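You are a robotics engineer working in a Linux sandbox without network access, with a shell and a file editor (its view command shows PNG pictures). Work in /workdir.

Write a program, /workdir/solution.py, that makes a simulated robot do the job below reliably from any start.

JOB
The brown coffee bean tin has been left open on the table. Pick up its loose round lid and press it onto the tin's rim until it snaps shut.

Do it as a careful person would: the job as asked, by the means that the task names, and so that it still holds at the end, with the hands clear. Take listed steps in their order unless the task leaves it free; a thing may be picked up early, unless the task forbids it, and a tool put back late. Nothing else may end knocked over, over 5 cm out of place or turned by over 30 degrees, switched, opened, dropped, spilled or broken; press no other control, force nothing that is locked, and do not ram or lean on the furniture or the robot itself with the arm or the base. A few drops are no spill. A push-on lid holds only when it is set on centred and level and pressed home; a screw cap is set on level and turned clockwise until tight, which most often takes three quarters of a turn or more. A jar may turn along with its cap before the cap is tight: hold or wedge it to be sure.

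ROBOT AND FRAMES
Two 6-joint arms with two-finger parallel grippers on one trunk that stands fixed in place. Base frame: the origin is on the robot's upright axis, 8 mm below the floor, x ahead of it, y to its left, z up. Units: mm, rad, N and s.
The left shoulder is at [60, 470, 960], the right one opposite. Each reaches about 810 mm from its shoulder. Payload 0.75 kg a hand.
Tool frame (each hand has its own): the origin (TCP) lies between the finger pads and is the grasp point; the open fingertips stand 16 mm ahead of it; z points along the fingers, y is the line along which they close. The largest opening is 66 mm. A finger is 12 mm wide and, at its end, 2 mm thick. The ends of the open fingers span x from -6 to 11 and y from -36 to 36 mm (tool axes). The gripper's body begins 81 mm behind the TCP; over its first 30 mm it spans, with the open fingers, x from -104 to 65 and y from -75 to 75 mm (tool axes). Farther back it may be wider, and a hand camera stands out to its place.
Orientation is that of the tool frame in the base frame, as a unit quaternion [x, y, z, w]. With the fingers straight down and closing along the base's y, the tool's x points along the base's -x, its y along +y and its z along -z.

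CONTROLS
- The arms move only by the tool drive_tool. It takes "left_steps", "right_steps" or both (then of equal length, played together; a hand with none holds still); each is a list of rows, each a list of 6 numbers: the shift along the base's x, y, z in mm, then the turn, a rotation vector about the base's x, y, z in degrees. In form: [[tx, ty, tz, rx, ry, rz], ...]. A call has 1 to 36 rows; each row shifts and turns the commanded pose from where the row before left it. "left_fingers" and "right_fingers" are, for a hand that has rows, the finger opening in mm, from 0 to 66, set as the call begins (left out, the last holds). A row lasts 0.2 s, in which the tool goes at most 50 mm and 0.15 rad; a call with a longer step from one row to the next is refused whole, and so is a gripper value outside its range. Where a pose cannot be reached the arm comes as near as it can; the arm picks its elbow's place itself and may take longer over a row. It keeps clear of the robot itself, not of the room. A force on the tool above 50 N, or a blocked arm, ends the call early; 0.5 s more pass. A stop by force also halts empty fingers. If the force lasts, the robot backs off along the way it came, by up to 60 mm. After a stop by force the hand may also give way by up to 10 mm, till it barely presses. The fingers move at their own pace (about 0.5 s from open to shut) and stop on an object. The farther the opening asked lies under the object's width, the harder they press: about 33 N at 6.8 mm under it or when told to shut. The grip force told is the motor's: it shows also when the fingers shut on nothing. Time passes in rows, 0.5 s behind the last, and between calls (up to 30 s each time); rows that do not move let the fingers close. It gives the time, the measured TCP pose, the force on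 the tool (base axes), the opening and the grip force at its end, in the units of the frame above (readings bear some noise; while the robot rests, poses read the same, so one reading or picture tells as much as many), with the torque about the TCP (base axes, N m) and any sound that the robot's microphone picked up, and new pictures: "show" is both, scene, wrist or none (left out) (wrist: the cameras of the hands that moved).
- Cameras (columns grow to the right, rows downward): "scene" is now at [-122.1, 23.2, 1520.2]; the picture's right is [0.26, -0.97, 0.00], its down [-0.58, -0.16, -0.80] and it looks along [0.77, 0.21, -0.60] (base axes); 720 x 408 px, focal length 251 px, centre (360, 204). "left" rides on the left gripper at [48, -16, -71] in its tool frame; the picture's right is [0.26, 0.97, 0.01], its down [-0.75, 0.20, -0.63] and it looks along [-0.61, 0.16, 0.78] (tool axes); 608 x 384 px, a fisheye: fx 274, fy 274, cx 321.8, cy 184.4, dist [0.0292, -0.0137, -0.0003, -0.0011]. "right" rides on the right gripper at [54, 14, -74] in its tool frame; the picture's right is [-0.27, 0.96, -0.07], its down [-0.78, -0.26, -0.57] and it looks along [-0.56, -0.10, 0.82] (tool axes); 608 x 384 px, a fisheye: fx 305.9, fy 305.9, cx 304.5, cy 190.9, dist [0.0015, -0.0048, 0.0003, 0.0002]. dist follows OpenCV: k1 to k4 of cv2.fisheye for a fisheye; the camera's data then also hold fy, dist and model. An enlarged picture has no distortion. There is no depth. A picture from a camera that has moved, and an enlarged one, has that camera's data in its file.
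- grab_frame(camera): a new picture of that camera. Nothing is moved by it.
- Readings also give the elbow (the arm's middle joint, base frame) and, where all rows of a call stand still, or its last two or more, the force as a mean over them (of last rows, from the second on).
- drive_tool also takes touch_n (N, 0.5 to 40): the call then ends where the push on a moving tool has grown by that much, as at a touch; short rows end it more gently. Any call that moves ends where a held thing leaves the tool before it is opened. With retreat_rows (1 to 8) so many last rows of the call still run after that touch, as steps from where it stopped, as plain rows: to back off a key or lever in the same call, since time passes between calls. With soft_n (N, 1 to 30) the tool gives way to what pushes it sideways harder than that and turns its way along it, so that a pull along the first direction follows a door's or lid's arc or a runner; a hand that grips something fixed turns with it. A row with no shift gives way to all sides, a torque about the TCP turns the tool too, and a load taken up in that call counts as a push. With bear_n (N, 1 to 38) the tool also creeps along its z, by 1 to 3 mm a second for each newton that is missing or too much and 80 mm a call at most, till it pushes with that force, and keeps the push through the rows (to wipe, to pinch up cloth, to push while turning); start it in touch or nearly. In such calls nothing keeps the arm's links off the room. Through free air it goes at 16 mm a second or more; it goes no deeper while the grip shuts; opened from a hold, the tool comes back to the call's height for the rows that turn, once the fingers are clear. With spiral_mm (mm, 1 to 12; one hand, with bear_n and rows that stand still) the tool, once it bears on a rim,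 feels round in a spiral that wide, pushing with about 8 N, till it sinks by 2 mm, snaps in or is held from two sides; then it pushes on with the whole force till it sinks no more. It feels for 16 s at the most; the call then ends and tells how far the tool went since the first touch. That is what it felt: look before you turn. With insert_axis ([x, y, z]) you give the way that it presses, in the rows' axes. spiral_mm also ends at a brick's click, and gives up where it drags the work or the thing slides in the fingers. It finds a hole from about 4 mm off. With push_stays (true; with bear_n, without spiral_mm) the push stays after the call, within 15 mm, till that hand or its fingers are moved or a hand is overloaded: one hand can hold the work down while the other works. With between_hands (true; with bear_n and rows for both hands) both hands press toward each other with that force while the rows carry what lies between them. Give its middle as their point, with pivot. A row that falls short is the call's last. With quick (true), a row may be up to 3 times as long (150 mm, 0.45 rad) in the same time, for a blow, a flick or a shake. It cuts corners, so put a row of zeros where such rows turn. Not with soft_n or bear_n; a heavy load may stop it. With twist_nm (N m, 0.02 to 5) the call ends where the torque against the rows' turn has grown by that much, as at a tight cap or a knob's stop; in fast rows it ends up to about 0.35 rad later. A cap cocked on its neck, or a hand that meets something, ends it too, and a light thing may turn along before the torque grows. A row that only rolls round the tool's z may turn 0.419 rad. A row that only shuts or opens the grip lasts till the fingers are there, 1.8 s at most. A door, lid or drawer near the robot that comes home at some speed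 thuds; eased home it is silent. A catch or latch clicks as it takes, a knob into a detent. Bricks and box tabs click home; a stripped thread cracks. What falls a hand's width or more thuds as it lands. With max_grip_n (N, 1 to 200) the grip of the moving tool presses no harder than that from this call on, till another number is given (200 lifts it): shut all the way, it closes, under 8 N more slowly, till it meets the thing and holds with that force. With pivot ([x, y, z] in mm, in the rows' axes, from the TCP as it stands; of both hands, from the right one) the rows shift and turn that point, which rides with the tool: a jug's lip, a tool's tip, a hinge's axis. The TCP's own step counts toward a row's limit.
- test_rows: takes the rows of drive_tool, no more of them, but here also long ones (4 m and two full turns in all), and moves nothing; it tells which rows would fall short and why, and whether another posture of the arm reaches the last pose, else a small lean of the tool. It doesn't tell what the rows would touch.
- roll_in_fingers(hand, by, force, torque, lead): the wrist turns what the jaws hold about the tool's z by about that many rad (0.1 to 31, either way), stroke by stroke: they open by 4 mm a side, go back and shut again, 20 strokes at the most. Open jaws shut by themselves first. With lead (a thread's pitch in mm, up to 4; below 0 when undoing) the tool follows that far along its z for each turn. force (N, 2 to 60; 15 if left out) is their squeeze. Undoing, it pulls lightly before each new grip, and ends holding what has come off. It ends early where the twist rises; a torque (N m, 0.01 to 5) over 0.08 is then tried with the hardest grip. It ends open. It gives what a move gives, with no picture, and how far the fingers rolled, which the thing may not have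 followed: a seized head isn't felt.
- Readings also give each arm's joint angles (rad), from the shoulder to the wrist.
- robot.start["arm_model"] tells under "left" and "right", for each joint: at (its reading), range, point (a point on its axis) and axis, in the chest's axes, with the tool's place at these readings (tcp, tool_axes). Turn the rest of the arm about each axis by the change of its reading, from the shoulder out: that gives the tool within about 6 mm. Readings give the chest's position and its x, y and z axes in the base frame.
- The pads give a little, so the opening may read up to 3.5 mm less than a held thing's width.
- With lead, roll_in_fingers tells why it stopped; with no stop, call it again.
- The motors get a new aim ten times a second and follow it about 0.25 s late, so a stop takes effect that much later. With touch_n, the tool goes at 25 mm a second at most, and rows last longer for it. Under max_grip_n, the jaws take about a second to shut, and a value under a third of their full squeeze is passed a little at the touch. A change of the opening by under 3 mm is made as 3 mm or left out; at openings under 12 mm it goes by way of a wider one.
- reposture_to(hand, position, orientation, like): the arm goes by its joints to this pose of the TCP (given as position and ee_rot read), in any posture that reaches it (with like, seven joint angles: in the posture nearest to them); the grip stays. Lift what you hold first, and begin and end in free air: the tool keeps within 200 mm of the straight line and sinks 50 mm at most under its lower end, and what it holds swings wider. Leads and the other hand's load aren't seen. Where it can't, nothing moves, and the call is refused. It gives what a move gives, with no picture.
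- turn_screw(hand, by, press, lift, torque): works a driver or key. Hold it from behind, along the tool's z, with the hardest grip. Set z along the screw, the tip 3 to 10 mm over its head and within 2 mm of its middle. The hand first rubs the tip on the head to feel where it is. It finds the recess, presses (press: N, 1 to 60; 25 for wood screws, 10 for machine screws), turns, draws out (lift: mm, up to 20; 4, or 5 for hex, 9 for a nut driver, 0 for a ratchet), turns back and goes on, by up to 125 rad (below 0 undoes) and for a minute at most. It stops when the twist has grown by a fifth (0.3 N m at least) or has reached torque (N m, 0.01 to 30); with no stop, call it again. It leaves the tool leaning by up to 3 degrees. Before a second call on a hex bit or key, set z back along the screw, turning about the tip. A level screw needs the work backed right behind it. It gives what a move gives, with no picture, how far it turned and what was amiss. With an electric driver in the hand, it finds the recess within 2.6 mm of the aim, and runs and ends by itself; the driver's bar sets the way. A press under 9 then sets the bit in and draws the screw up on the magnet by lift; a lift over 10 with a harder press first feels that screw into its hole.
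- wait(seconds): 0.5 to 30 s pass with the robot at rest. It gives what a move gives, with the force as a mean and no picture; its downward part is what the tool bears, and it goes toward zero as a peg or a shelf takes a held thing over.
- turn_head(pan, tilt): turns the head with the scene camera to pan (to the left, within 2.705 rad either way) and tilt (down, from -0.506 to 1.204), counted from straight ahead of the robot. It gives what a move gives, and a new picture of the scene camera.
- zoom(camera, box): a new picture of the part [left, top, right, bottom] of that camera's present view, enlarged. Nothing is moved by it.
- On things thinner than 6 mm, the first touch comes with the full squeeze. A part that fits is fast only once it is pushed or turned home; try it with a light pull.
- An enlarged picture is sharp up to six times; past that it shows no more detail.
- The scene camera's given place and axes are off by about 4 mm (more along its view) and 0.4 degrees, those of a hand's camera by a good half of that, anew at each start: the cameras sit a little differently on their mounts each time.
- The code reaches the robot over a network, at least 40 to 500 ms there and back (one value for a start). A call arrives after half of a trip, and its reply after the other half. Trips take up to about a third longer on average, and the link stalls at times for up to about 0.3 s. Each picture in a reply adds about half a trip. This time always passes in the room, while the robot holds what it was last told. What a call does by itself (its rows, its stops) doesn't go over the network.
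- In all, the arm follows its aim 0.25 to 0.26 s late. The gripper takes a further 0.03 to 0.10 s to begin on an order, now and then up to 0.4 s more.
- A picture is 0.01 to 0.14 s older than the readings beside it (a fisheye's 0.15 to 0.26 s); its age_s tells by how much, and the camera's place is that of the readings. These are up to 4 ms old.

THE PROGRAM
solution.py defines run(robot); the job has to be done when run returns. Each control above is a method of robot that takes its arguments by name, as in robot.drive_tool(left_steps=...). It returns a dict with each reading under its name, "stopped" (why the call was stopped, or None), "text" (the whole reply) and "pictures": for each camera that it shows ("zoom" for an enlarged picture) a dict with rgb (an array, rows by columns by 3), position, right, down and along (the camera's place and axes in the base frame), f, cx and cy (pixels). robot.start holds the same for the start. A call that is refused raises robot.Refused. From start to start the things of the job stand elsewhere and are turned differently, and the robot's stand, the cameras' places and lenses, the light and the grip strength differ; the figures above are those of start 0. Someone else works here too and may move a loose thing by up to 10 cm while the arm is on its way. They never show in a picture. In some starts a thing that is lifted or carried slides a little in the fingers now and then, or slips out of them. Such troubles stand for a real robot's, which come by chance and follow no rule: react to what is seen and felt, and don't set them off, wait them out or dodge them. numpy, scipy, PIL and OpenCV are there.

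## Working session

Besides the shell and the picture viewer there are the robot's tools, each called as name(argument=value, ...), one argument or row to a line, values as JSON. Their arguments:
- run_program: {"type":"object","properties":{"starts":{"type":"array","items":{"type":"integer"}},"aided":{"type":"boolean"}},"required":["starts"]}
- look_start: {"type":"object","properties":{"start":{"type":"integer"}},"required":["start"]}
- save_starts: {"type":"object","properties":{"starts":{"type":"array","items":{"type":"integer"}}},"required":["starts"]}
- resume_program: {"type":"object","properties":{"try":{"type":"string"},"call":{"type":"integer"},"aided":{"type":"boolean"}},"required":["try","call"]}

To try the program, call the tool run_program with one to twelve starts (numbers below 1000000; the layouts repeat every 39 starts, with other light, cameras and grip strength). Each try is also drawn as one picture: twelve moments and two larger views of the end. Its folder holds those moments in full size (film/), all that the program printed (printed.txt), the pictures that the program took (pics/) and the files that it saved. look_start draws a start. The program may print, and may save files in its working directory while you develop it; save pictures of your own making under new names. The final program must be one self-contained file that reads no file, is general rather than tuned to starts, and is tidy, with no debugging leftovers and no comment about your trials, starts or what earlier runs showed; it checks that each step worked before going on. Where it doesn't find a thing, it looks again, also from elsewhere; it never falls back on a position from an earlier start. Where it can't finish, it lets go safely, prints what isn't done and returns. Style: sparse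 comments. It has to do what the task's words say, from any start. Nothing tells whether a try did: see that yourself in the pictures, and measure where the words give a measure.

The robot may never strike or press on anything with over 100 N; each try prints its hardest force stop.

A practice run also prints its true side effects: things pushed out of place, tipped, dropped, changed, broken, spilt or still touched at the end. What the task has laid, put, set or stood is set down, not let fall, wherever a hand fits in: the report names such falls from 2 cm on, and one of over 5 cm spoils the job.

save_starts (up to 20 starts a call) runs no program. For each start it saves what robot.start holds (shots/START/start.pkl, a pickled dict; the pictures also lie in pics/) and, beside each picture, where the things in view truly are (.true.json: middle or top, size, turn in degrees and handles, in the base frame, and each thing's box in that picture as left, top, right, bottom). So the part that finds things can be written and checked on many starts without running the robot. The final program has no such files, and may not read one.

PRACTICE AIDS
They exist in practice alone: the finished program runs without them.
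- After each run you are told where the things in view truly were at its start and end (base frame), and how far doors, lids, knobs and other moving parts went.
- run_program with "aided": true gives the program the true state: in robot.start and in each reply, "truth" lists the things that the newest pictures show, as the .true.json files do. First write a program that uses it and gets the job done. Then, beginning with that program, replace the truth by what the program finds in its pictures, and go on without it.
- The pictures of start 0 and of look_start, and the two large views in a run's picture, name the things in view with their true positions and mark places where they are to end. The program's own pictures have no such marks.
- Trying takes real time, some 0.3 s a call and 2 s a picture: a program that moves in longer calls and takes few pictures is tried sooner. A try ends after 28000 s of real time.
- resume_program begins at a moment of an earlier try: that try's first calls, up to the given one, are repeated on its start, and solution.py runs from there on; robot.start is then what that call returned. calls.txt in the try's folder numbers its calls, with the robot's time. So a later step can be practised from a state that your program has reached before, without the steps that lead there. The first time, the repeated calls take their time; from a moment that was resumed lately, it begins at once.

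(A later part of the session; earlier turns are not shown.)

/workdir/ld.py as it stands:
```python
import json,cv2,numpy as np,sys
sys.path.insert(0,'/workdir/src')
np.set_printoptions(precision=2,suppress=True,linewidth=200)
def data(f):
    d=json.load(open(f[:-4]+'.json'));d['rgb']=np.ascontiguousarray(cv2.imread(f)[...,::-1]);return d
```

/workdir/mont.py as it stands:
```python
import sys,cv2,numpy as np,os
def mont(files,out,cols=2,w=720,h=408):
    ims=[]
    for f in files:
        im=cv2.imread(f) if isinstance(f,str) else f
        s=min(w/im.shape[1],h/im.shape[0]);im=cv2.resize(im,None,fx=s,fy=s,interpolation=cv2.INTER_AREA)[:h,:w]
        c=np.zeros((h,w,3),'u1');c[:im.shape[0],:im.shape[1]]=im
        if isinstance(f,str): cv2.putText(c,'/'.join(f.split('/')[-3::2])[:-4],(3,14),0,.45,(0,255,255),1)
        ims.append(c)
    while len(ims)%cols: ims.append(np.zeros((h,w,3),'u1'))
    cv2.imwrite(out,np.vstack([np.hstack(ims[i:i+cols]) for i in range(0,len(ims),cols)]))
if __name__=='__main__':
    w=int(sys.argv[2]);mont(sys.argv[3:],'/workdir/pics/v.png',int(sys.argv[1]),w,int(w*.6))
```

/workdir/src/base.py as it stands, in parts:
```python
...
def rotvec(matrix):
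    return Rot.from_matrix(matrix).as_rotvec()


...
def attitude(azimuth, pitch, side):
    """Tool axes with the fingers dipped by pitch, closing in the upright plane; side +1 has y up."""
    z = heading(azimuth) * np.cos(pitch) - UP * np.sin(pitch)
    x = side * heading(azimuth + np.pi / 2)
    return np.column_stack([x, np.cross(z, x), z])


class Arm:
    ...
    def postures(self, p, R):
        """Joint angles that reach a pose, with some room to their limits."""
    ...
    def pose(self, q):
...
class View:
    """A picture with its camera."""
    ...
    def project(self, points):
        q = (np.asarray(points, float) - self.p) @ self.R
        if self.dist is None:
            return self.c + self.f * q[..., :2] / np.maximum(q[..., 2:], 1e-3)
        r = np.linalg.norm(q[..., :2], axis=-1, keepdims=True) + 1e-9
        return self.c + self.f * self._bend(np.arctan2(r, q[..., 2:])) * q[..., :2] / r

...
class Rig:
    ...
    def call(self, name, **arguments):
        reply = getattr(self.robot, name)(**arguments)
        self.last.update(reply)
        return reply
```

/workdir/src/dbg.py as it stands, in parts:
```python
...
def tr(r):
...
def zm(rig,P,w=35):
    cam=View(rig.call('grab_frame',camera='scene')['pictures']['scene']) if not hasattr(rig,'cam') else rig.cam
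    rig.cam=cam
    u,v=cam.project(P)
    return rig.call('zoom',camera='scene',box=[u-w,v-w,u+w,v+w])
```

```bash
cd /workdir && python3 - <<'E'
import pickle,numpy as np
from ld import *
from base import *
np.set_printoptions(precision=4)
for s in(0,9,21):
  log=pickle.load(open(f'runs/011_start{s}/log.pkl','rb'))
  for name in('left','right'):
    l=[x for x in log if x[0]==name]
    qc,q,q0=[np.array([x[i] for x in l]) for i in(1,2,3)]
    e=(qc-q)*1000;d=np.sign(q-q0)*(abs(q-q0)>.003)
    a=np.sin(q[:,1]+.196);b=np.sin(q[:,1]+q[:,3]);c=np.sin(q[:,1]+q[:,3]+q[:,5])
    t3=b+.25*c;t1=1.8*a+t3
    o=[]
    for j,t in((1,t1),(3,t3)):
        for sg in(1,-1):
            m=d[:,j]==sg;X=np.c_[np.ones(m.sum()),t[m]];w=np.linalg.lstsq(X,e[m,j],rcond=None)[0]
            o.append('%5.1f %5.1f (%.1f)'%(*w,np.std(X@w-e[m,j])))
    print(s,name,' | '.join(o),[(round(e[d[:,j]==1,j].mean()),round(e[d[:,j]==-1,j].mean())) for j in(0,4,5,6)])
log=sum([pickle.load(open(f'runs/011_start{s}/log.pkl','rb')) for s in(0,9,21)],[])
qc,q,q0=[np.array([x[i] for x in log]) for i in(1,2,3)]
e=(qc-q)*1000;d=np.sign(q-q0)*(abs(q-q0)>.003)
a=np.sin(q[:,1]+.196);b=np.sin(q[:,1]+q[:,3]);c=np.sin(q[:,1]+q[:,3]+q[:,5])
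for j in(1,3,5):
  for sg in(1,-1):
    m=d[:,j]==sg;X=np.c_[np.ones(len(a)),a,b,c][m];w=np.linalg.lstsq(X,e[m,j],rcond=None)[0];print(j,sg,w.round(1),np.std(X@w-e[m,j]).round(1))
o=[]
for az,pitch,y,x,t in pickle.load(open('runs/011_start0/reach.pkl','rb')):
    if x and 'body' in t:
        w=np.array([x,y,725])-200*attitude(np.radians(az),np.radians(pitch),1)[:,2];o.append(f'{az},{pitch},{y}: x{x} w{w[0]:.0f},{w[2]:.0f}')
    else: o.append(f'{az},{pitch},{y}: {x} {t[-40:]}')
print(' | '.join(o))
E
```

```text
0 left   9.9  -6.9 (2.2) |  -9.3 -15.9 (2.4) |  -7.3   5.1 (2.9) | -10.2  -5.9 (4.7) [(3, -3), (0, 3), (0, -3), (-3, 0)]
0 right   8.1  -6.0 (2.4) |  -9.8 -17.2 (2.5) |   0.6   0.3 (3.3) |  18.6 -31.2 (4.2) [(2, -1), (-6, 9), (2, -5), (-9, 7)]
9 left   6.0  -5.2 (1.7) | -12.1 -16.4 (1.7) |  12.7 -10.0 (2.0) |   0.1 -13.3 (2.8) [(3, -1), (-2, 9), (0, -5), (-6, -1)]
9 right   2.1  -4.2 (1.4) |  -9.0 -16.7 (1.8) |   8.7  -7.3 (1.8) |   8.0 -18.7 (3.6) [(3, 0), (-1, 11), (1, -4), (-6, 0)]
21 left   5.7  -6.1 (2.4) |  -9.9 -15.9 (1.8) |   5.4  -3.6 (2.7) | -15.8   2.9 (3.3) [(4, -3), (-3, 6), (-1, -4), (-5, 2)]
21 right   8.9  -6.9 (3.1) | -15.8 -14.4 (1.6) |  14.7 -11.9 (4.0) |   9.9 -21.1 (4.7) [(2, -1), (-6, 7), (-1, -5), (-9, 6)]
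1 1 [ 19.8  -9.6 -19.3  -2.1] 2.6
1 -1 [-26.3 -29.9  -0.5  -3.2] 2.5
3 1 [-10.6  -1.3  12.5  -0.6] 3.1
3 -1 [ 20.8   4.1 -35.2  -4.4] 4.3
5 1 [ 23.7   1.2 -22.2  -3.9] 4.3
5 -1 [ 31.3   3.2 -35.8  -3.5] 3.3
0,0,-50: 440 8, 19, 20, 21, 22, 23, 24, 25, 26, 27, 2 | 0,0,80: 440 8, 19, 20, 21, 22, 23, 24, 25, 26, 27, 2 | 0,10,-50: 404  23, 24, 25, 26, 27, 28, 29, 30, 31, 32  | 0,10,80: 440 8, 19, 20, 21, 22, 23, 24, 25, 26, 27, 2 | 0,20,-50: 392 4, 25, 26, 27, 28, 29, 30, 31, 32 (row 1 | 0,20,80: 440 8, 19, 20, 21, 22, 23, 24, 25, 26, 27, 2 | 0,30,-50: 374 7, 28, 29, 30, 31, 32 (row 13: the arm w | 0,30,80: 440 8, 19, 20, 21, 22, 23, 24, 25, 26, 27, 2 | 20,0,-50: 404  23, 24, 25, 26, 27, 28, 29, 30, 31, 32  | 20,0,80: 440 8, 19, 20, 21, 22, 23, 24, 25, 26, 27, 2 | 20,10,-50: 398 , 24, 25, 26, 27, 28, 29, 30, 31, 32 (ro | 20,10,80: 440 8, 19, 20, 21, 22, 23, 24, 25, 26, 27, 2 | 20,20,-50: 380 6, 27, 28, 29, 30, 31, 32 (row 12: the a | 20,20,80: 440 , 22, 23, 24, 25, 26, 27, 28, 29, 30, 31 | 20,30,-50: 356 0, 31, 32 (row 16: the arm would meet th | 20,30,80: 362 9, 30, 31, 32 (row 15: the arm would mee | 35,0,-50: 380 6, 27, 28, 29, 30, 31, 32 (row 12: the a | 35,0,80: 440 8, 19, 20, 21, 22, 23, 24, 25, 26, 27, 2 | 35,10,-50: 380 6, 27, 28, 29, 30, 31, 32 (row 12: the a | 35,10,80: 440 , 22, 23, 24, 25, 26, 27, 28, 29, 30, 31 | 35,20,-50: 362 9, 30, 31, 32 (row 15: the arm would mee | 35,20,80: 362 9, 30, 31, 32 (row 15: the arm would mee | 35,30,-50: 344 2 (row 18: the arm would meet the robot' | 35,30,80: 338 ow 19: the arm would meet the robot's bo | 50,0,-50: 350 1, 32 (row 17: the arm would meet the ro | 50,0,80: 440 8, 19, 20, 21, 22, 23, 24, 25, 26, 27, 2 | 50,10,-50: 344 2 (row 18: the arm would meet the robot' | 50,10,80: 356 0, 31, 32 (row 16: the arm would meet th |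 50,20,-50: x332 w211,793 | 50,20,80: 338 ow 19: the arm would meet the robot's bo | 50,30,-50: x314 w203,825 | 50,30,80: x314 w203,825 | 65,0,-50: x302 w217,725 | 65,0,80: 440 8, 19, 20, 22, 23, 24, 25, 26, 27, 28, 2 | 65,10,-50: x302 w219,760 | 65,10,80: x314 w231,760 | 65,20,-50: x284 w205,793 | 65,20,80: x308 w229,793 | 65,30,-50: x272 w199,825 | 65,30,80: x278 w205,825
```

```bash
cd /workdir && cat >> ld.py <<'E'
import pickle
class Fake:
    def __init__(s,n=0): s.start=pickle.load(open(f'/workdir/shots/{n}/start.pkl','rb'))
E
python3 - <<'E'
from ld import *
from base import *
A=Rig(Fake()).right
def jac(q):
    p,R=A.pose(q);J=[]
    for j in range(7):
        d=np.zeros(7);d[j]=1e-5;p2,R2=A.pose(q+d);J.append(np.r_[(p2-p)/1000,rotvec(R2@R.T)]/1e-5)
    return np.array(J).T
for s in range(3):
    log=pickle.load(open(f'runs/010_start{s}/log.pkl','rb'))
    tau=np.array([jac(x[2]).T@np.r_[x[5],x[6]] for x in log]);e=np.array([x[1]-x[2] for x in log])
    o=[]
    for j in(0,1,3,4,5,6):
        X=np.c_[np.ones(len(e)),e[:,j]];w=np.linalg.lstsq(X,tau[:,j],rcond=None)[0];o.append('%.2f %.0f (%.2f/%.2f)'%(*w,np.std(X@w-tau[:,j]),np.std(tau[:,j])))
    print(' | '.join(o))
def P(p,az,pitch): return min(A.postures(np.array(p),attitude(np.radians(az),np.radians(pitch),1)),key=lambda q:abs(q[4]))
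qc=P([527.7,-125.2,864.2],36.5,75)
for p,az,pi,F in(([526.7,-125.4,869.2],37.1,74.9,[1.7,1.3,5.2]),([532.5,-122.2,868.1],36.5,72.1,[10.3,8,23]),([543.2,-116.3,867.8],36.1,67.7,[-2.8,-3.6,38.9])):
    q=P(p,az,pi);print((qc-q)*1000,jac(q)[:3].T@F,jac(q)[2])
E
```

```text
-0.04 -94 (0.40/0.48) | -2.96 -152 (1.73/3.10) | -1.76 -330 (2.21/3.19) | -0.02 -3 (0.20/0.20) | -0.45 -230 (1.33/1.87) | -0.01 -10 (0.06/0.07)
-0.09 -70 (0.43/0.48) | -3.11 -153 (1.67/3.06) | -1.49 -307 (2.24/3.04) | -0.01 -4 (0.20/0.20) | -0.82 -183 (1.30/1.64) | -0.02 -11 (0.05/0.07)
0.04 -102 (0.34/0.45) | -3.28 -174 (1.26/3.14) | -1.48 -331 (1.67/2.91) | -0.01 -1 (0.19/0.19) | -0.11 -173 (1.11/1.46) | -0.01 -9 (0.06/0.07)
[ 0.21 10.56  0.   -2.35 -3.28 -6.49 12.04] [ 0.02 -3.21  0.   -2.36  0.01 -0.68  0.  ] [ 0.   -0.58  0.   -0.34  0.   -0.05  0.  ]
[  0.86  16.58   0.   -26.94  -0.47  60.98   1.1 ] [  0.2  -14.69   0.   -11.65   0.06  -3.89   0.  ] [-0.   -0.59  0.   -0.35  0.   -0.06  0.  ]
[  2.96  18.17   0.   -49.44   1.62 158.68  -4.79] [ -0.75 -22.89   0.   -12.74  -0.19  -2.14   0.  ] [ 0.   -0.6   0.   -0.36 -0.   -0.08  0.  ]
```

```bash
cd /workdir && python3 - <<'E'
from ld import *
from base import *
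A=Rig(Fake()).right
def jac(q):
    p,R=A.pose(q);J=[]
    for j in range(7):
        d=np.zeros(7);d[j]=1e-5;p2,R2=A.pose(q+d);J.append(np.r_[(p2-p)/1000,rotvec(R2@R.T)]/1e-5)
    return np.array(J).T
def P(p,az,pitch): return min(A.postures(np.array(p),attitude(np.radians(az),np.radians(pitch),1)),key=lambda q:abs(q[4]))
for z,p,az,pi,F in((872.2,[526.7,-125.4,869.2],37.1,74.9,[1.7,1.3,5.2]),(850.2,[532.5,-122.2,868.1],36.5,72.1,[10.3,8,23]),(832.2,[536.9,-119.9,868.],36.3,70.2,[7.7,5.4,30.2]),(808.2,[543.2,-116.3,867.8],36.1,67.7,[-2.8,-3.6,38.9])):
    qc=P([527.7,-125.2,z],36.5,75);q=P(p,az,pi);print((qc-q)*1000,jac(q)[:3].T@F)
E
```

```text
[  0.21   1.34   0.   -13.2   -3.29  13.58  12.06] [ 0.02 -3.21  0.   -2.36  0.01 -0.68  0.  ]
[  0.86  34.     0.   -10.18  -0.46  26.79   1.07] [  0.2  -14.69   0.   -11.65   0.06  -3.89   0.  ]
[ 1.88 61.03  0.   -4.82  0.47 27.57 -1.84] [ -0.12 -18.73   0.   -13.3   -0.03  -3.81   0.  ]
[ 2.96 96.98  0.    1.39  1.68 29.03 -4.9 ] [ -0.75 -22.89   0.   -12.74  -0.19  -2.14   0.  ]
```

```bash
cd /workdir && python3 - <<'E'
from ld import *
from base import *
ims=[]
for s,h in((3,'left'),(3,'right'),(6,'right'),(9,'left')):
    d=Fake(s).start;v=View(d['pictures'][h]);R=Rot.from_quat(d[h+'_ee_rot']).as_matrix();p=np.array(d[h+'_position'])
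    im=cv2.resize((255*(v.rgb/255.)**.6).astype('u1'),None,fx=1.5,fy=1.5,interpolation=cv2.INTER_CUBIC)
    for sg in(1,-1):
        for P,c in(((-6,33,16),(255,0,0)),((6,33,16),(0,255,0)),((6,33,0),(0,255,255)),((6,33,-30),(0,255,255)),((-6,33,-30),(255,255,0))):
            u=(v.project(p+R@(np.array(P)*[1,sg,1]))+.5)*1.5;cv2.circle(im,tuple(u.astype(int)),2,c,-1)
    ims.append(im[60:])
cv2.imwrite('pics/v.png',np.vstack([np.hstack(ims[:2]),np.hstack(ims[2:])])[...,::-1])
E
```

```text
(no output)
```

View /workdir/pics/v.png

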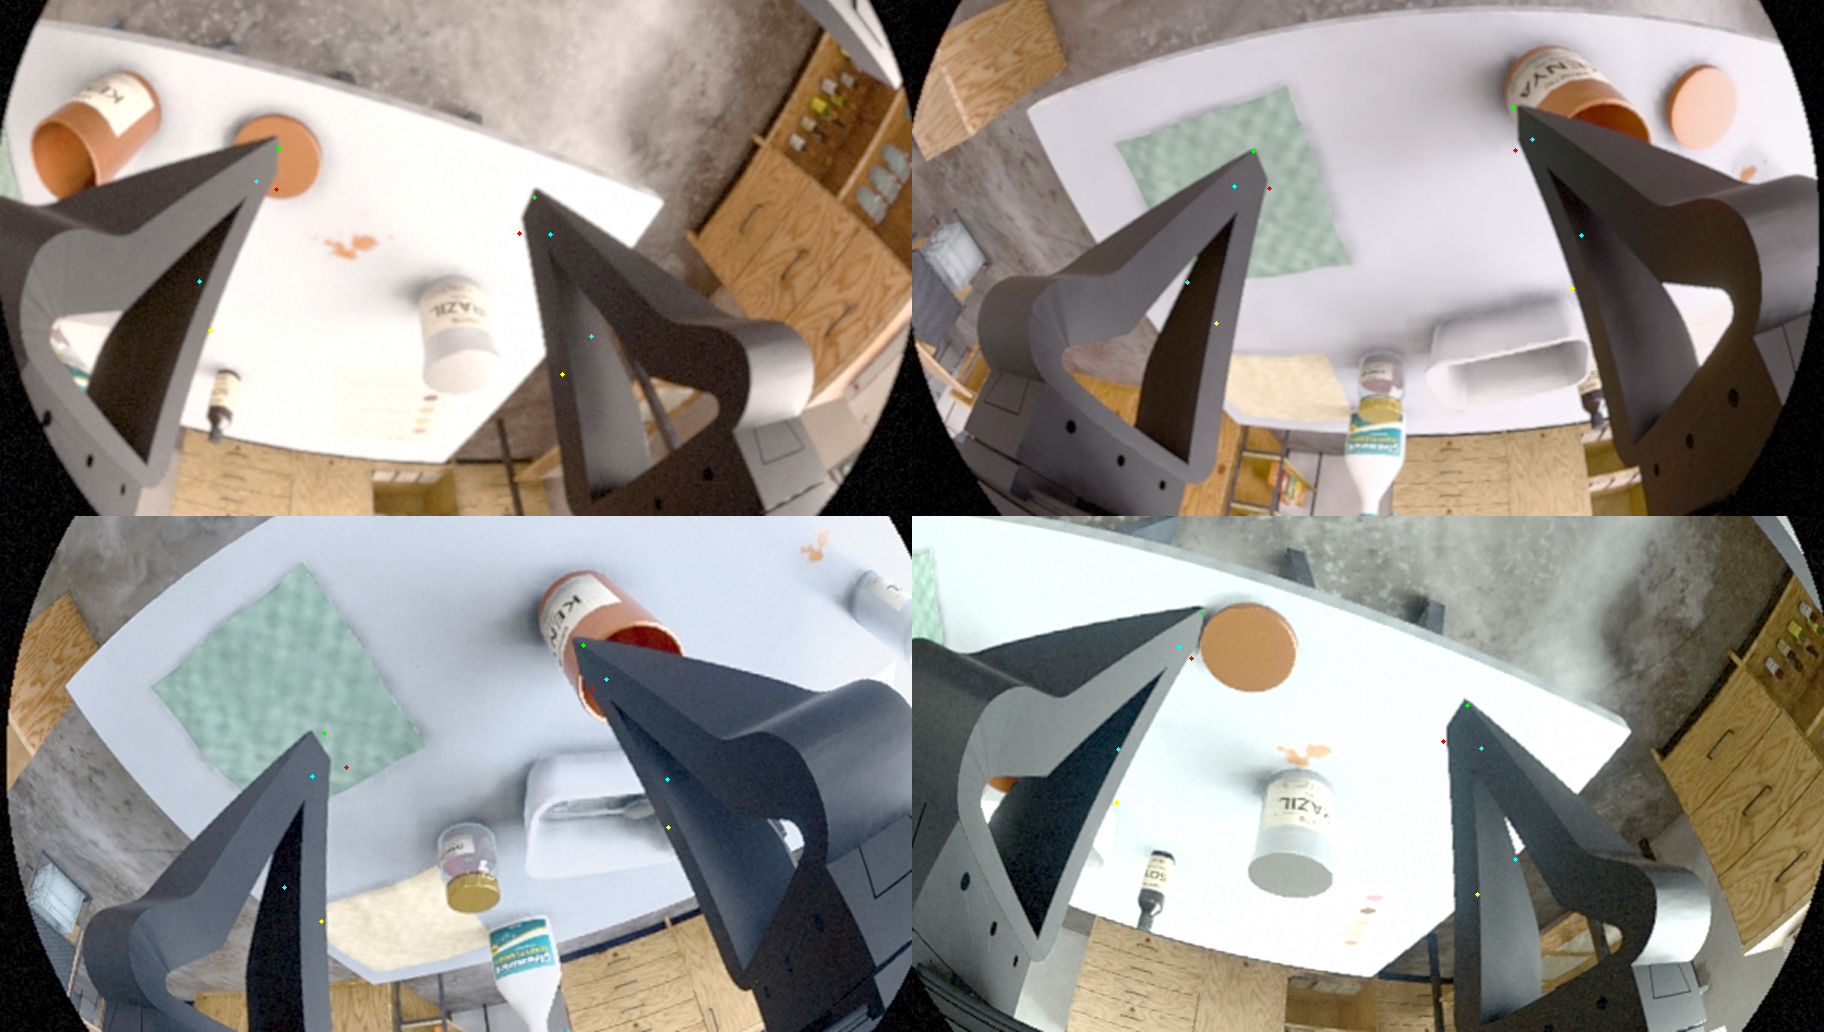

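```bash
cd /workdir && cat > src/exp.py <<'E'
import pickle
def run(robot):
    rig=Rig(robot);L,R=rig.left,rig.right
    rows={}
    for A in(L,R):
        d=np.array([310,-A.sign*480,1090])-A.p
        rows[A.name+'_steps']=[[0,0,float(d[2])/5,0,0,0]]*5+[[float(d[0])/16,float(d[1])/16,0,0,0,0]]*16
    rig.call('drive_tool',**rows)
    rig.cam=cam=View(rig.call('turn_head',pan=0,tilt=0.86)['pictures']['scene'])
    u=cam.project([[250,430,720],[250,-430,720],[850,0,850]])
    rig.call('zoom',camera='scene',box=[*u.min(0),*u.max(0)])
    t=tr(rig.last)
    for k in('lid','tin'): zm(rig,t[k]['centre'],34)
    pickle.dump(t,open('t.pkl','wb'))
E
cat src/base.py src/dbg.py src/exp.py > solution.py
```

```text
(no output)
```

run_program(
  starts=[12,15,36,29,27,21,13,25,37,22,1,24],
  aided=true,
)

```text
start 12: the program crashed; ended at 6 s after 3 calls; force stops 0; side effects: none; picture: runs/012_start12/film.png
truly, at the start (base frame, mm): kenya bean tin middle [474.0, 45.0, 770.0], turned -125.0 degrees; table wiping cloth middle [307.0, -272.0, 713.0], its own corners [[292.0, -114.0, 713.0], [152.0, -281.0, 713.0], [320.0, -423.0, 713.0], [460.0, -256.0, 713.0]], 100% lying open; lid middle [596.0, 135.0, 718.0], turned -133.0 degrees
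truly, at the end (base frame, mm): kenya bean tin middle [474.0, 45.0, 770.0], turned -125.0 degrees; table wiping cloth middle [307.0, -272.0, 713.0], its own corners [[292.0, -114.0, 713.0], [152.0, -281.0, 713.0], [320.0, -423.0, 713.0], [460.0, -256.0, 713.0]], 100% lying open; lid middle [635.0, -464.0, 796.0], turned -121.0 degrees
Traceback (most recent call last):
  File "solution.py", line 205, in run
    for k in('lid','tin'): zm(rig,t[k]['centre'],34)
                                  ~^^^
KeyError: 'lid'

start 15: the program crashed; ended at 6 s after 3 calls; force stops 0; side effects: none; picture: runs/012_start15/film.png
truly, at the start (base frame, mm): kenya bean tin middle [455.0, 48.0, 780.0], turned 138.0 degrees; lid middle [557.0, 87.0, 728.0], turned -167.0 degrees; table wiping cloth middle [252.0, -316.0, 722.0], its own corners [[239.0, -157.0, 723.0], [96.0, -322.0, 723.0], [262.0, -467.0, 723.0], [405.0, -302.0, 723.0]], 100% lying open
truly, at the end (base frame, mm): kenya bean tin middle [455.0, 48.0, 780.0], turned 138.0 degrees; lid middle [557.0, -489.0, 806.0], turned -105.0 degrees; table wiping cloth middle [252.0, -316.0, 722.0], its own corners [[239.0, -157.0, 723.0], [96.0, -322.0, 723.0], [262.0, -467.0, 723.0], [405.0, -302.0, 723.0]], 100% lying open; onion jar middle [557.0, -489.0, 766.0], turned -105.0 degrees; spray bottle trigger middle [700.0, -593.0, 947.0], turned to -0.0 degrees (shut 0.0, open 20.0)
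truly, parts that move: spray bottle trigger turns from 0 (shut) to 20 (open) degrees: -0 at the start, -0 to -0 on the way, -0 at the end
Traceback (most recent call last):
  File "solution.py", line 205, in run
    for k in('lid','tin'): zm(rig,t[k]['centre'],34)
                                  ~^^^
KeyError: 'lid'

start 36: the program crashed; ended at 3 s after 3 calls; force stops 0; side effects: none; picture: runs/012_start36/film.png
truly, at the start (base frame, mm): kenya bean tin middle [426.0, 38.0, 786.0], turned -154.0 degrees; table wiping cloth middle [312.0, -197.0, 728.0], its own corners [[304.0, -39.0, 728.0], [156.0, -199.0, 728.0], [317.0, -349.0, 728.0], [465.0, -188.0, 728.0]], 100% lying open; lid middle [631.0, 214.0, 734.0], turned -137.0 degrees
truly, at the end (base frame, mm): kenya bean tin middle [426.0, 38.0, 786.0], turned -154.0 degrees; table wiping cloth middle [312.0, -197.0, 728.0], its own corners [[304.0, -39.0, 728.0], [156.0, -199.0, 728.0], [317.0, -349.0, 728.0], [465.0, -188.0, 728.0]], 100% lying open
Traceback (most recent call last):
  File "solution.py", line 205, in run
    for k in('lid','tin'): zm(rig,t[k]['centre'],34)
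                                  ~^^^
KeyError: 'lid'

start 29: the program crashed; ended at 7 s after 3 calls; force stops 0; side effects: none; picture: runs/012_start29/film.png
truly, at the start (base frame, mm): kenya bean tin middle [455.0, 7.0, 774.0], turned -166.0 degrees; lid middle [515.0, 115.0, 722.0], turned -104.0 degrees; lid middle [724.0, 166.0, 830.0], turned -160.0 degrees; table wiping cloth middle [198.0, -280.0, 717.0], its own corners [[192.0, -121.0, 717.0], [42.0, -279.0, 717.0], [201.0, -432.0, 717.0], [351.0, -274.0, 717.0]], 100% lying open; brazil bean tin middle [724.0, 166.0, 774.0], turned -160.0 degrees
truly, at the end (base frame, mm): kenya bean tin middle [455.0, 7.0, 774.0], turned -166.0 degrees; lid middle [495.0, -452.0, 800.0], turned -128.0 degrees; spray bottle trigger middle [631.0, -580.0, 942.0], turned to -0.0 degrees (shut 0.0, open 20.0); onion jar middle [495.0, -452.0, 760.0], turned -128.0 degrees; spray bottle middle [603.0, -604.0, 851.0], turned -140.0 degrees; linen napkin middle [411.0, -661.0, 717.0], its own corners [[416.0, -470.0, 717.0], [227.0, -648.0, 717.0], [404.0, -842.0, 717.0], [594.0, -664.0, 717.0]], 100% lying open; table wiping cloth middle [198.0, -280.0, 717.0], its own corners [[192.0, -121.0, 717.0], [42.0, -279.0, 717.0], [201.0, -432.0, 717.0], [351.0, -274.0, 717.0]], 100% lying open
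truly, parts that move: spray bottle trigger turns from 0 (shut) to 20 (open) degrees: -0 at the start, -0 to -0 on the way, -0 at the end
Traceback (most recent call last):
  File "solution.py", line 205, in run
    for k in('lid','tin'): zm(rig,t[k]['centre'],34)
                                  ~^^^
KeyError: 'lid'

start 27: the program crashed; ended at 6 s after 3 calls; force stops 0; side effects: none; picture: runs/012_start27/film.png
truly, at the start (base frame, mm): kenya bean tin middle [589.0, -182.0, 787.0], turned -79.0 degrees; lid middle [499.0, 144.0, 735.0], turned -98.0 degrees; lid middle [644.0, 254.0, 843.0], turned -55.0 degrees; brazil bean tin middle [644.0, 254.0, 787.0], turned -55.0 degrees
truly, at the end (base frame, mm): kenya bean tin middle [589.0, -182.0, 787.0], turned -79.0 degrees
Traceback (most recent call last):
  File "solution.py", line 205, in run
    for k in('lid','tin'): zm(rig,t[k]['centre'],34)
                                  ~^^^
KeyError: 'lid'

start 21: the program crashed; ended at 6 s after 3 calls; force stops 0; side effects: none; picture: runs/012_start21/film.png
truly, at the start (base frame, mm): kenya bean tin middle [692.0, -197.0, 781.0], turned 113.0 degrees; lid middle [544.0, 40.0, 729.0], turned -50.0 degrees; lid middle [694.0, 145.0, 837.0], turned -93.0 degrees; brazil bean tin middle [694.0, 145.0, 781.0], turned -93.0 degrees
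truly, at the end (base frame, mm): kenya bean tin middle [692.0, -197.0, 781.0], turned 113.0 degrees
Traceback (most recent call last):
  File "solution.py", line 205, in run
    for k in('lid','tin'): zm(rig,t[k]['centre'],34)
                                  ~^^^
KeyError: 'lid'

start 13: the program ran to its end; ended at 6 s after 5 calls; force stops 0; side effects: none; picture: runs/012_start13/film.png
truly, at the start (base frame, mm): kenya bean tin middle [594.0, -124.0, 778.0], turned -101.0 degrees; lid middle [419.0, 139.0, 833.0], turned -21.0 degrees; brazil bean tin middle [419.0, 139.0, 778.0], turned -21.0 degrees; lid middle [477.0, -61.0, 726.0], turned 9.0 degrees
truly, at the end (base frame, mm): kenya bean tin middle [594.0, -124.0, 778.0], turned -101.0 degrees; lid middle [419.0, 139.0, 833.0], turned -21.0 degrees

start 25: the program crashed; ended at 7 s after 3 calls; force stops 0; side effects: none; picture: runs/012_start25/film.png
truly, at the start (base frame, mm): kenya bean tin middle [544.0, -80.0, 777.0], turned 143.0 degrees; lid middle [539.0, 49.0, 725.0], turned -59.0 degrees
truly, at the end (base frame, mm): kenya bean tin middle [544.0, -80.0, 777.0], turned 143.0 degrees
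Traceback (most recent call last):
  File "solution.py", line 205, in run
    for k in('lid','tin'): zm(rig,t[k]['centre'],34)
                                  ~^^^
KeyError: 'lid'

start 37: the program ran to its end; ended at 7 s after 5 calls; force stops 0; side effects: none; picture: runs/012_start37/film.png
truly, at the start (base frame, mm): kenya bean tin middle [508.0, -73.0, 775.0], turned 29.0 degrees; lid middle [416.0, 222.0, 831.0], turned 11.0 degrees; brazil bean tin middle [416.0, 222.0, 775.0], turned 11.0 degrees; lid middle [425.0, 14.0, 723.0], turned 18.0 degrees
truly, at the end (base frame, mm): kenya bean tin middle [508.0, -73.0, 775.0], turned 29.0 degrees; lid middle [416.0, 222.0, 831.0], turned 11.0 degrees; brazil bean tin middle [416.0, 222.0, 775.0], turned 11.0 degrees; menu sheet middle [549.0, 541.0, 718.0], its own corners [[382.0, 471.0, 718.0], [560.0, 360.0, 718.0], [717.0, 612.0, 718.0], [539.0, 723.0, 718.0]], 100% lying open

start 22: the program ran to its end; ended at 8 s after 5 calls; force stops 0; side effects: none; picture: runs/012_start22/film.png
truly, at the start (base frame, mm): kenya bean tin middle [554.0, -95.0, 781.0], turned -11.0 degrees; lid middle [467.0, 222.0, 837.0], turned -10.0 degrees; brazil bean tin middle [467.0, 222.0, 781.0], turned -10.0 degrees; lid middle [420.0, 70.0, 729.0], turned -51.0 degrees
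truly, at the end (base frame, mm): kenya bean tin middle [554.0, -95.0, 781.0], turned -11.0 degrees; lid middle [467.0, 222.0, 837.0], turned -10.0 degrees; brazil bean tin middle [467.0, 222.0, 781.0], turned -10.0 degrees

start 1: the program ran to its end; ended at 6 s after 5 calls; force stops 0; side effects: none; picture: runs/012_start1/film.png
truly, at the start (base frame, mm): kenya bean tin middle [552.0, -267.0, 773.0], turned -158.0 degrees; lid middle [438.0, -21.0, 721.0], turned -136.0 degrees; table wiping cloth middle [556.0, -513.0, 716.0], its own corners [[428.0, -419.0, 716.0], [459.0, -634.0, 716.0], [677.0, -604.0, 716.0], [646.0, -388.0, 716.0]], 100% lying open; lid middle [659.0, 193.0, 828.0], turned -72.0 degrees
truly, at the end (base frame, mm): kenya bean tin middle [552.0, -267.0, 773.0], turned -158.0 degrees; lid middle [438.0, -21.0, 721.0], turned -136.0 degrees; table wiping cloth middle [556.0, -513.0, 716.0], its own corners [[428.0, -419.0, 716.0], [459.0, -634.0, 716.0], [677.0, -604.0, 716.0], [646.0, -388.0, 716.0]], 100% lying open

start 24: the program crashed; ended at 8 s after 3 calls; force stops 0; side effects: none; picture: runs/012_start24/film.png
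truly, at the start (base frame, mm): kenya bean tin middle [591.0, -144.0, 774.0], turned -89.0 degrees; lid middle [535.0, 47.0, 722.0], turned -63.0 degrees; lid middle [682.0, 172.0, 829.0], turned -79.0 degrees; brazil bean tin middle [682.0, 172.0, 774.0], turned -79.0 degrees
truly, at the end (base frame, mm): kenya bean tin middle [591.0, -144.0, 774.0], turned -89.0 degrees
Traceback (most recent call last):
  File "solution.py", line 205, in run
    for k in('lid','tin'): zm(rig,t[k]['centre'],34)
                                  ~^^^
KeyError: 'lid'
```

```bash
cd /workdir && python3 mont.py 4 480 $(for d in runs/012_*; do ls $d/pics/*zoom.png | head -1; done)
```

```text
(no output)
```

View /workdir/pics/v.png

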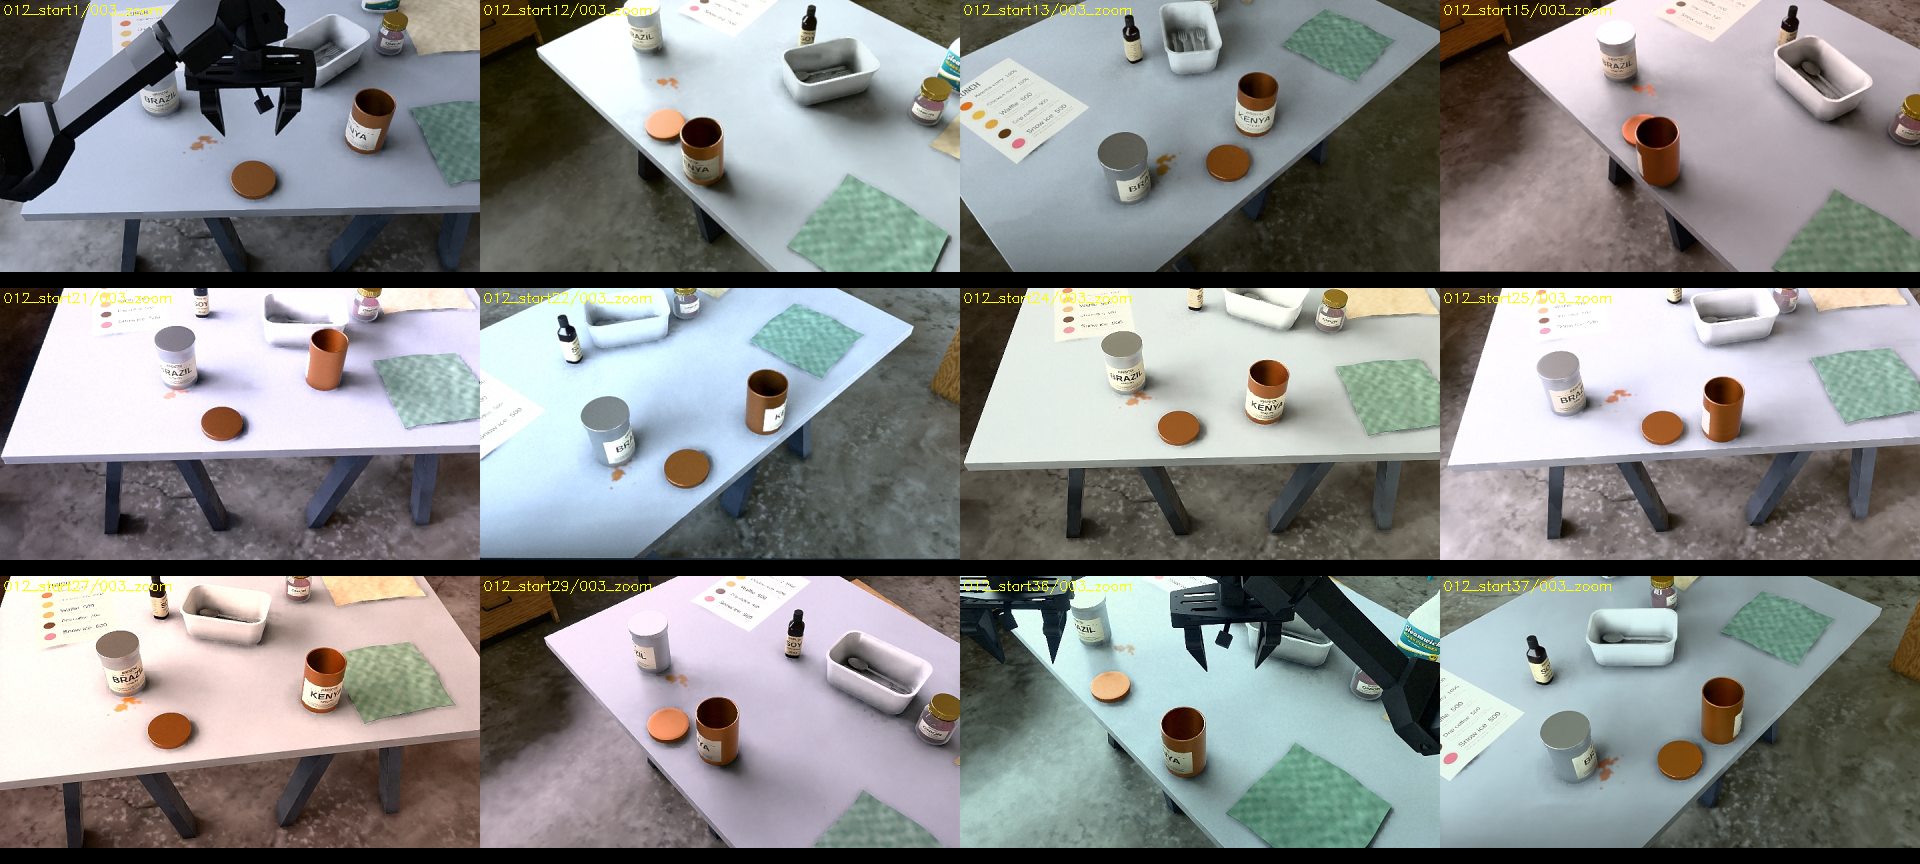

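```bash
cd /workdir && cat > src/exp.py <<'E'
def run(robot):
    rig=Rig(robot);L,R=rig.left,rig.right
    rows={}
    for A in(L,R):
        d=np.array([310,-A.sign*480,1090])-A.p
        rows[A.name+'_steps']=[[0,0,float(d[2])/5,0,0,0]]*5+[[float(d[0])/16,float(d[1])/16,0,0,0,0]]*16
    r=rig.call('drive_tool',**rows);print(r['stopped'],r['text'])
E
cat src/base.py src/dbg.py src/exp.py > solution.py
```

```text
(no output)
```

run_program(
  starts=[36,1],
  aided=true,
)

```text
start 36: the program ran to its end; ended at 2 s after 1 calls; force stops 0; side effects: none; picture: runs/013_start36/film.png
truly, at the start (base frame, mm): kenya bean tin middle [426.0, 38.0, 786.0], turned -154.0 degrees; table wiping cloth middle [312.0, -197.0, 728.0], its own corners [[304.0, -39.0, 728.0], [156.0, -199.0, 728.0], [317.0, -349.0, 728.0], [465.0, -188.0, 728.0]], 100% lying open; lid middle [631.0, 214.0, 734.0], turned -137.0 degrees
truly, at the end (base frame, mm): kenya bean tin middle [426.0, 38.0, 786.0], turned -154.0 degrees; table wiping cloth middle [312.0, -197.0, 728.0], its own corners [[304.0, -39.0, 728.0], [156.0, -199.0, 728.0], [317.0, -349.0, 728.0], [465.0, -188.0, 728.0]], 100% lying open
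None time_s: 1.6
left_position: [348.4, 230.3, 1090.1]
left_ee_rot: [0.0, 1.0, 0.002, -0.004]
left_force: [-11.9, 9.2, -10.5]
left_ft_torque: [-0.14, -0.37, -0.01]
left_grip_width: 66.0
left_grip_force: 0.0
left_joint angles: [0.695, 0.065, 0.0, 1.393, 0.0, 1.695, 0.693]
left_elbow: [120.0, 419.8, 1255.9]
right_position: [351.9, -44.1, 1073.9]
right_ee_rot: [0.0, 1.0, -0.004, -0.003]
right_force: [-5.2, -8.2, -3.5]
right_ft_torque: [0.21, -0.21, -0.04]
right_grip_width: 66.0
right_grip_force: 0.0
right_joint angles: [0.97, 0.805, 0.0, 0.248, 0.002, 2.098, 0.969]
right_elbow: [206.1, -257.9, 1125.0]
right hand out of reach, approached as far as the arm can: row 5 (row 5: joint 5 at its end (1 is at the shoulder); short by 21.0 mm and 0.0 rad)
left joints allow a turn about the tool's z of: [3.665, -2.269]
right joints allow a turn about the tool's z of: [2.094, -4.014]
chest position: [0.2, 0.1, 960.0]
chest axes: [[1.0, 0.0, 0.0], [0.0, 1.0, 0.0], [0.0, 0.0, 1.0]]
head pan, tilt: [-0.012, 0.744]

start 1: the program ran to its end; ended at 2 s after 1 calls; force stops 0; side effects: none; picture: runs/013_start1/film.png
truly, at the start (base frame, mm): kenya bean tin middle [552.0, -267.0, 773.0], turned -158.0 degrees; lid middle [438.0, -21.0, 721.0], turned -136.0 degrees; table wiping cloth middle [556.0, -513.0, 716.0], its own corners [[428.0, -419.0, 716.0], [459.0, -634.0, 716.0], [677.0, -604.0, 716.0], [646.0, -388.0, 716.0]], 100% lying open; lid middle [659.0, 193.0, 828.0], turned -72.0 degrees
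truly, at the end (base frame, mm): kenya bean tin middle [552.0, -267.0, 773.0], turned -158.0 degrees; lid middle [438.0, -21.0, 721.0], turned -136.0 degrees; table wiping cloth middle [556.0, -513.0, 716.0], its own corners [[428.0, -419.0, 716.0], [459.0, -634.0, 716.0], [677.0, -604.0, 716.0], [646.0, -388.0, 716.0]], 100% lying open
None time_s: 1.6
left_position: [287.4, -10.2, 1050.2]
left_ee_rot: [0.003, 1.0, 0.001, 0.0]
left_force: [-4.7, 10.5, -2.8]
left_ft_torque: [-0.36, -0.09, -0.05]
left_grip_width: 66.0
left_grip_force: 0.0
left_joint angles: [1.129, 0.84, 0.0, 0.269, 0.0, 2.035, 1.121]
left_elbow: [173.1, 232.0, 1115.8]
left hand out of reach, approached as far as the arm can: row 4 (row 4: the arm is stretched; short by 16.0 mm and 0.0 rad)
right_position: [414.5, -430.4, 1054.9]
right_ee_rot: [0.0, 1.0, 0.0, -0.019]
right_force: [-0.6, -0.2, -8.2]
right_ft_torque: [0.13, -0.31, -0.04]
right_grip_width: 66.0
right_grip_force: 0.0
right_joint angles: [0.11, 0.016, 0.0, 1.569, 0.003, 1.595, 0.108]
right_elbow: [124.1, -463.0, 1258.9]
left joints allow a turn about the tool's z of: [4.189, -1.92]
right joints allow a turn about the tool's z of: [2.793, -3.142]
chest position: [-0.0, 0.2, 960.2]
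chest axes: [[1.0, 0.0, 0.0], [0.0, 1.0, 0.0], [0.0, 0.0, 1.0]]
head pan, tilt: [-0.738, 0.991]
```

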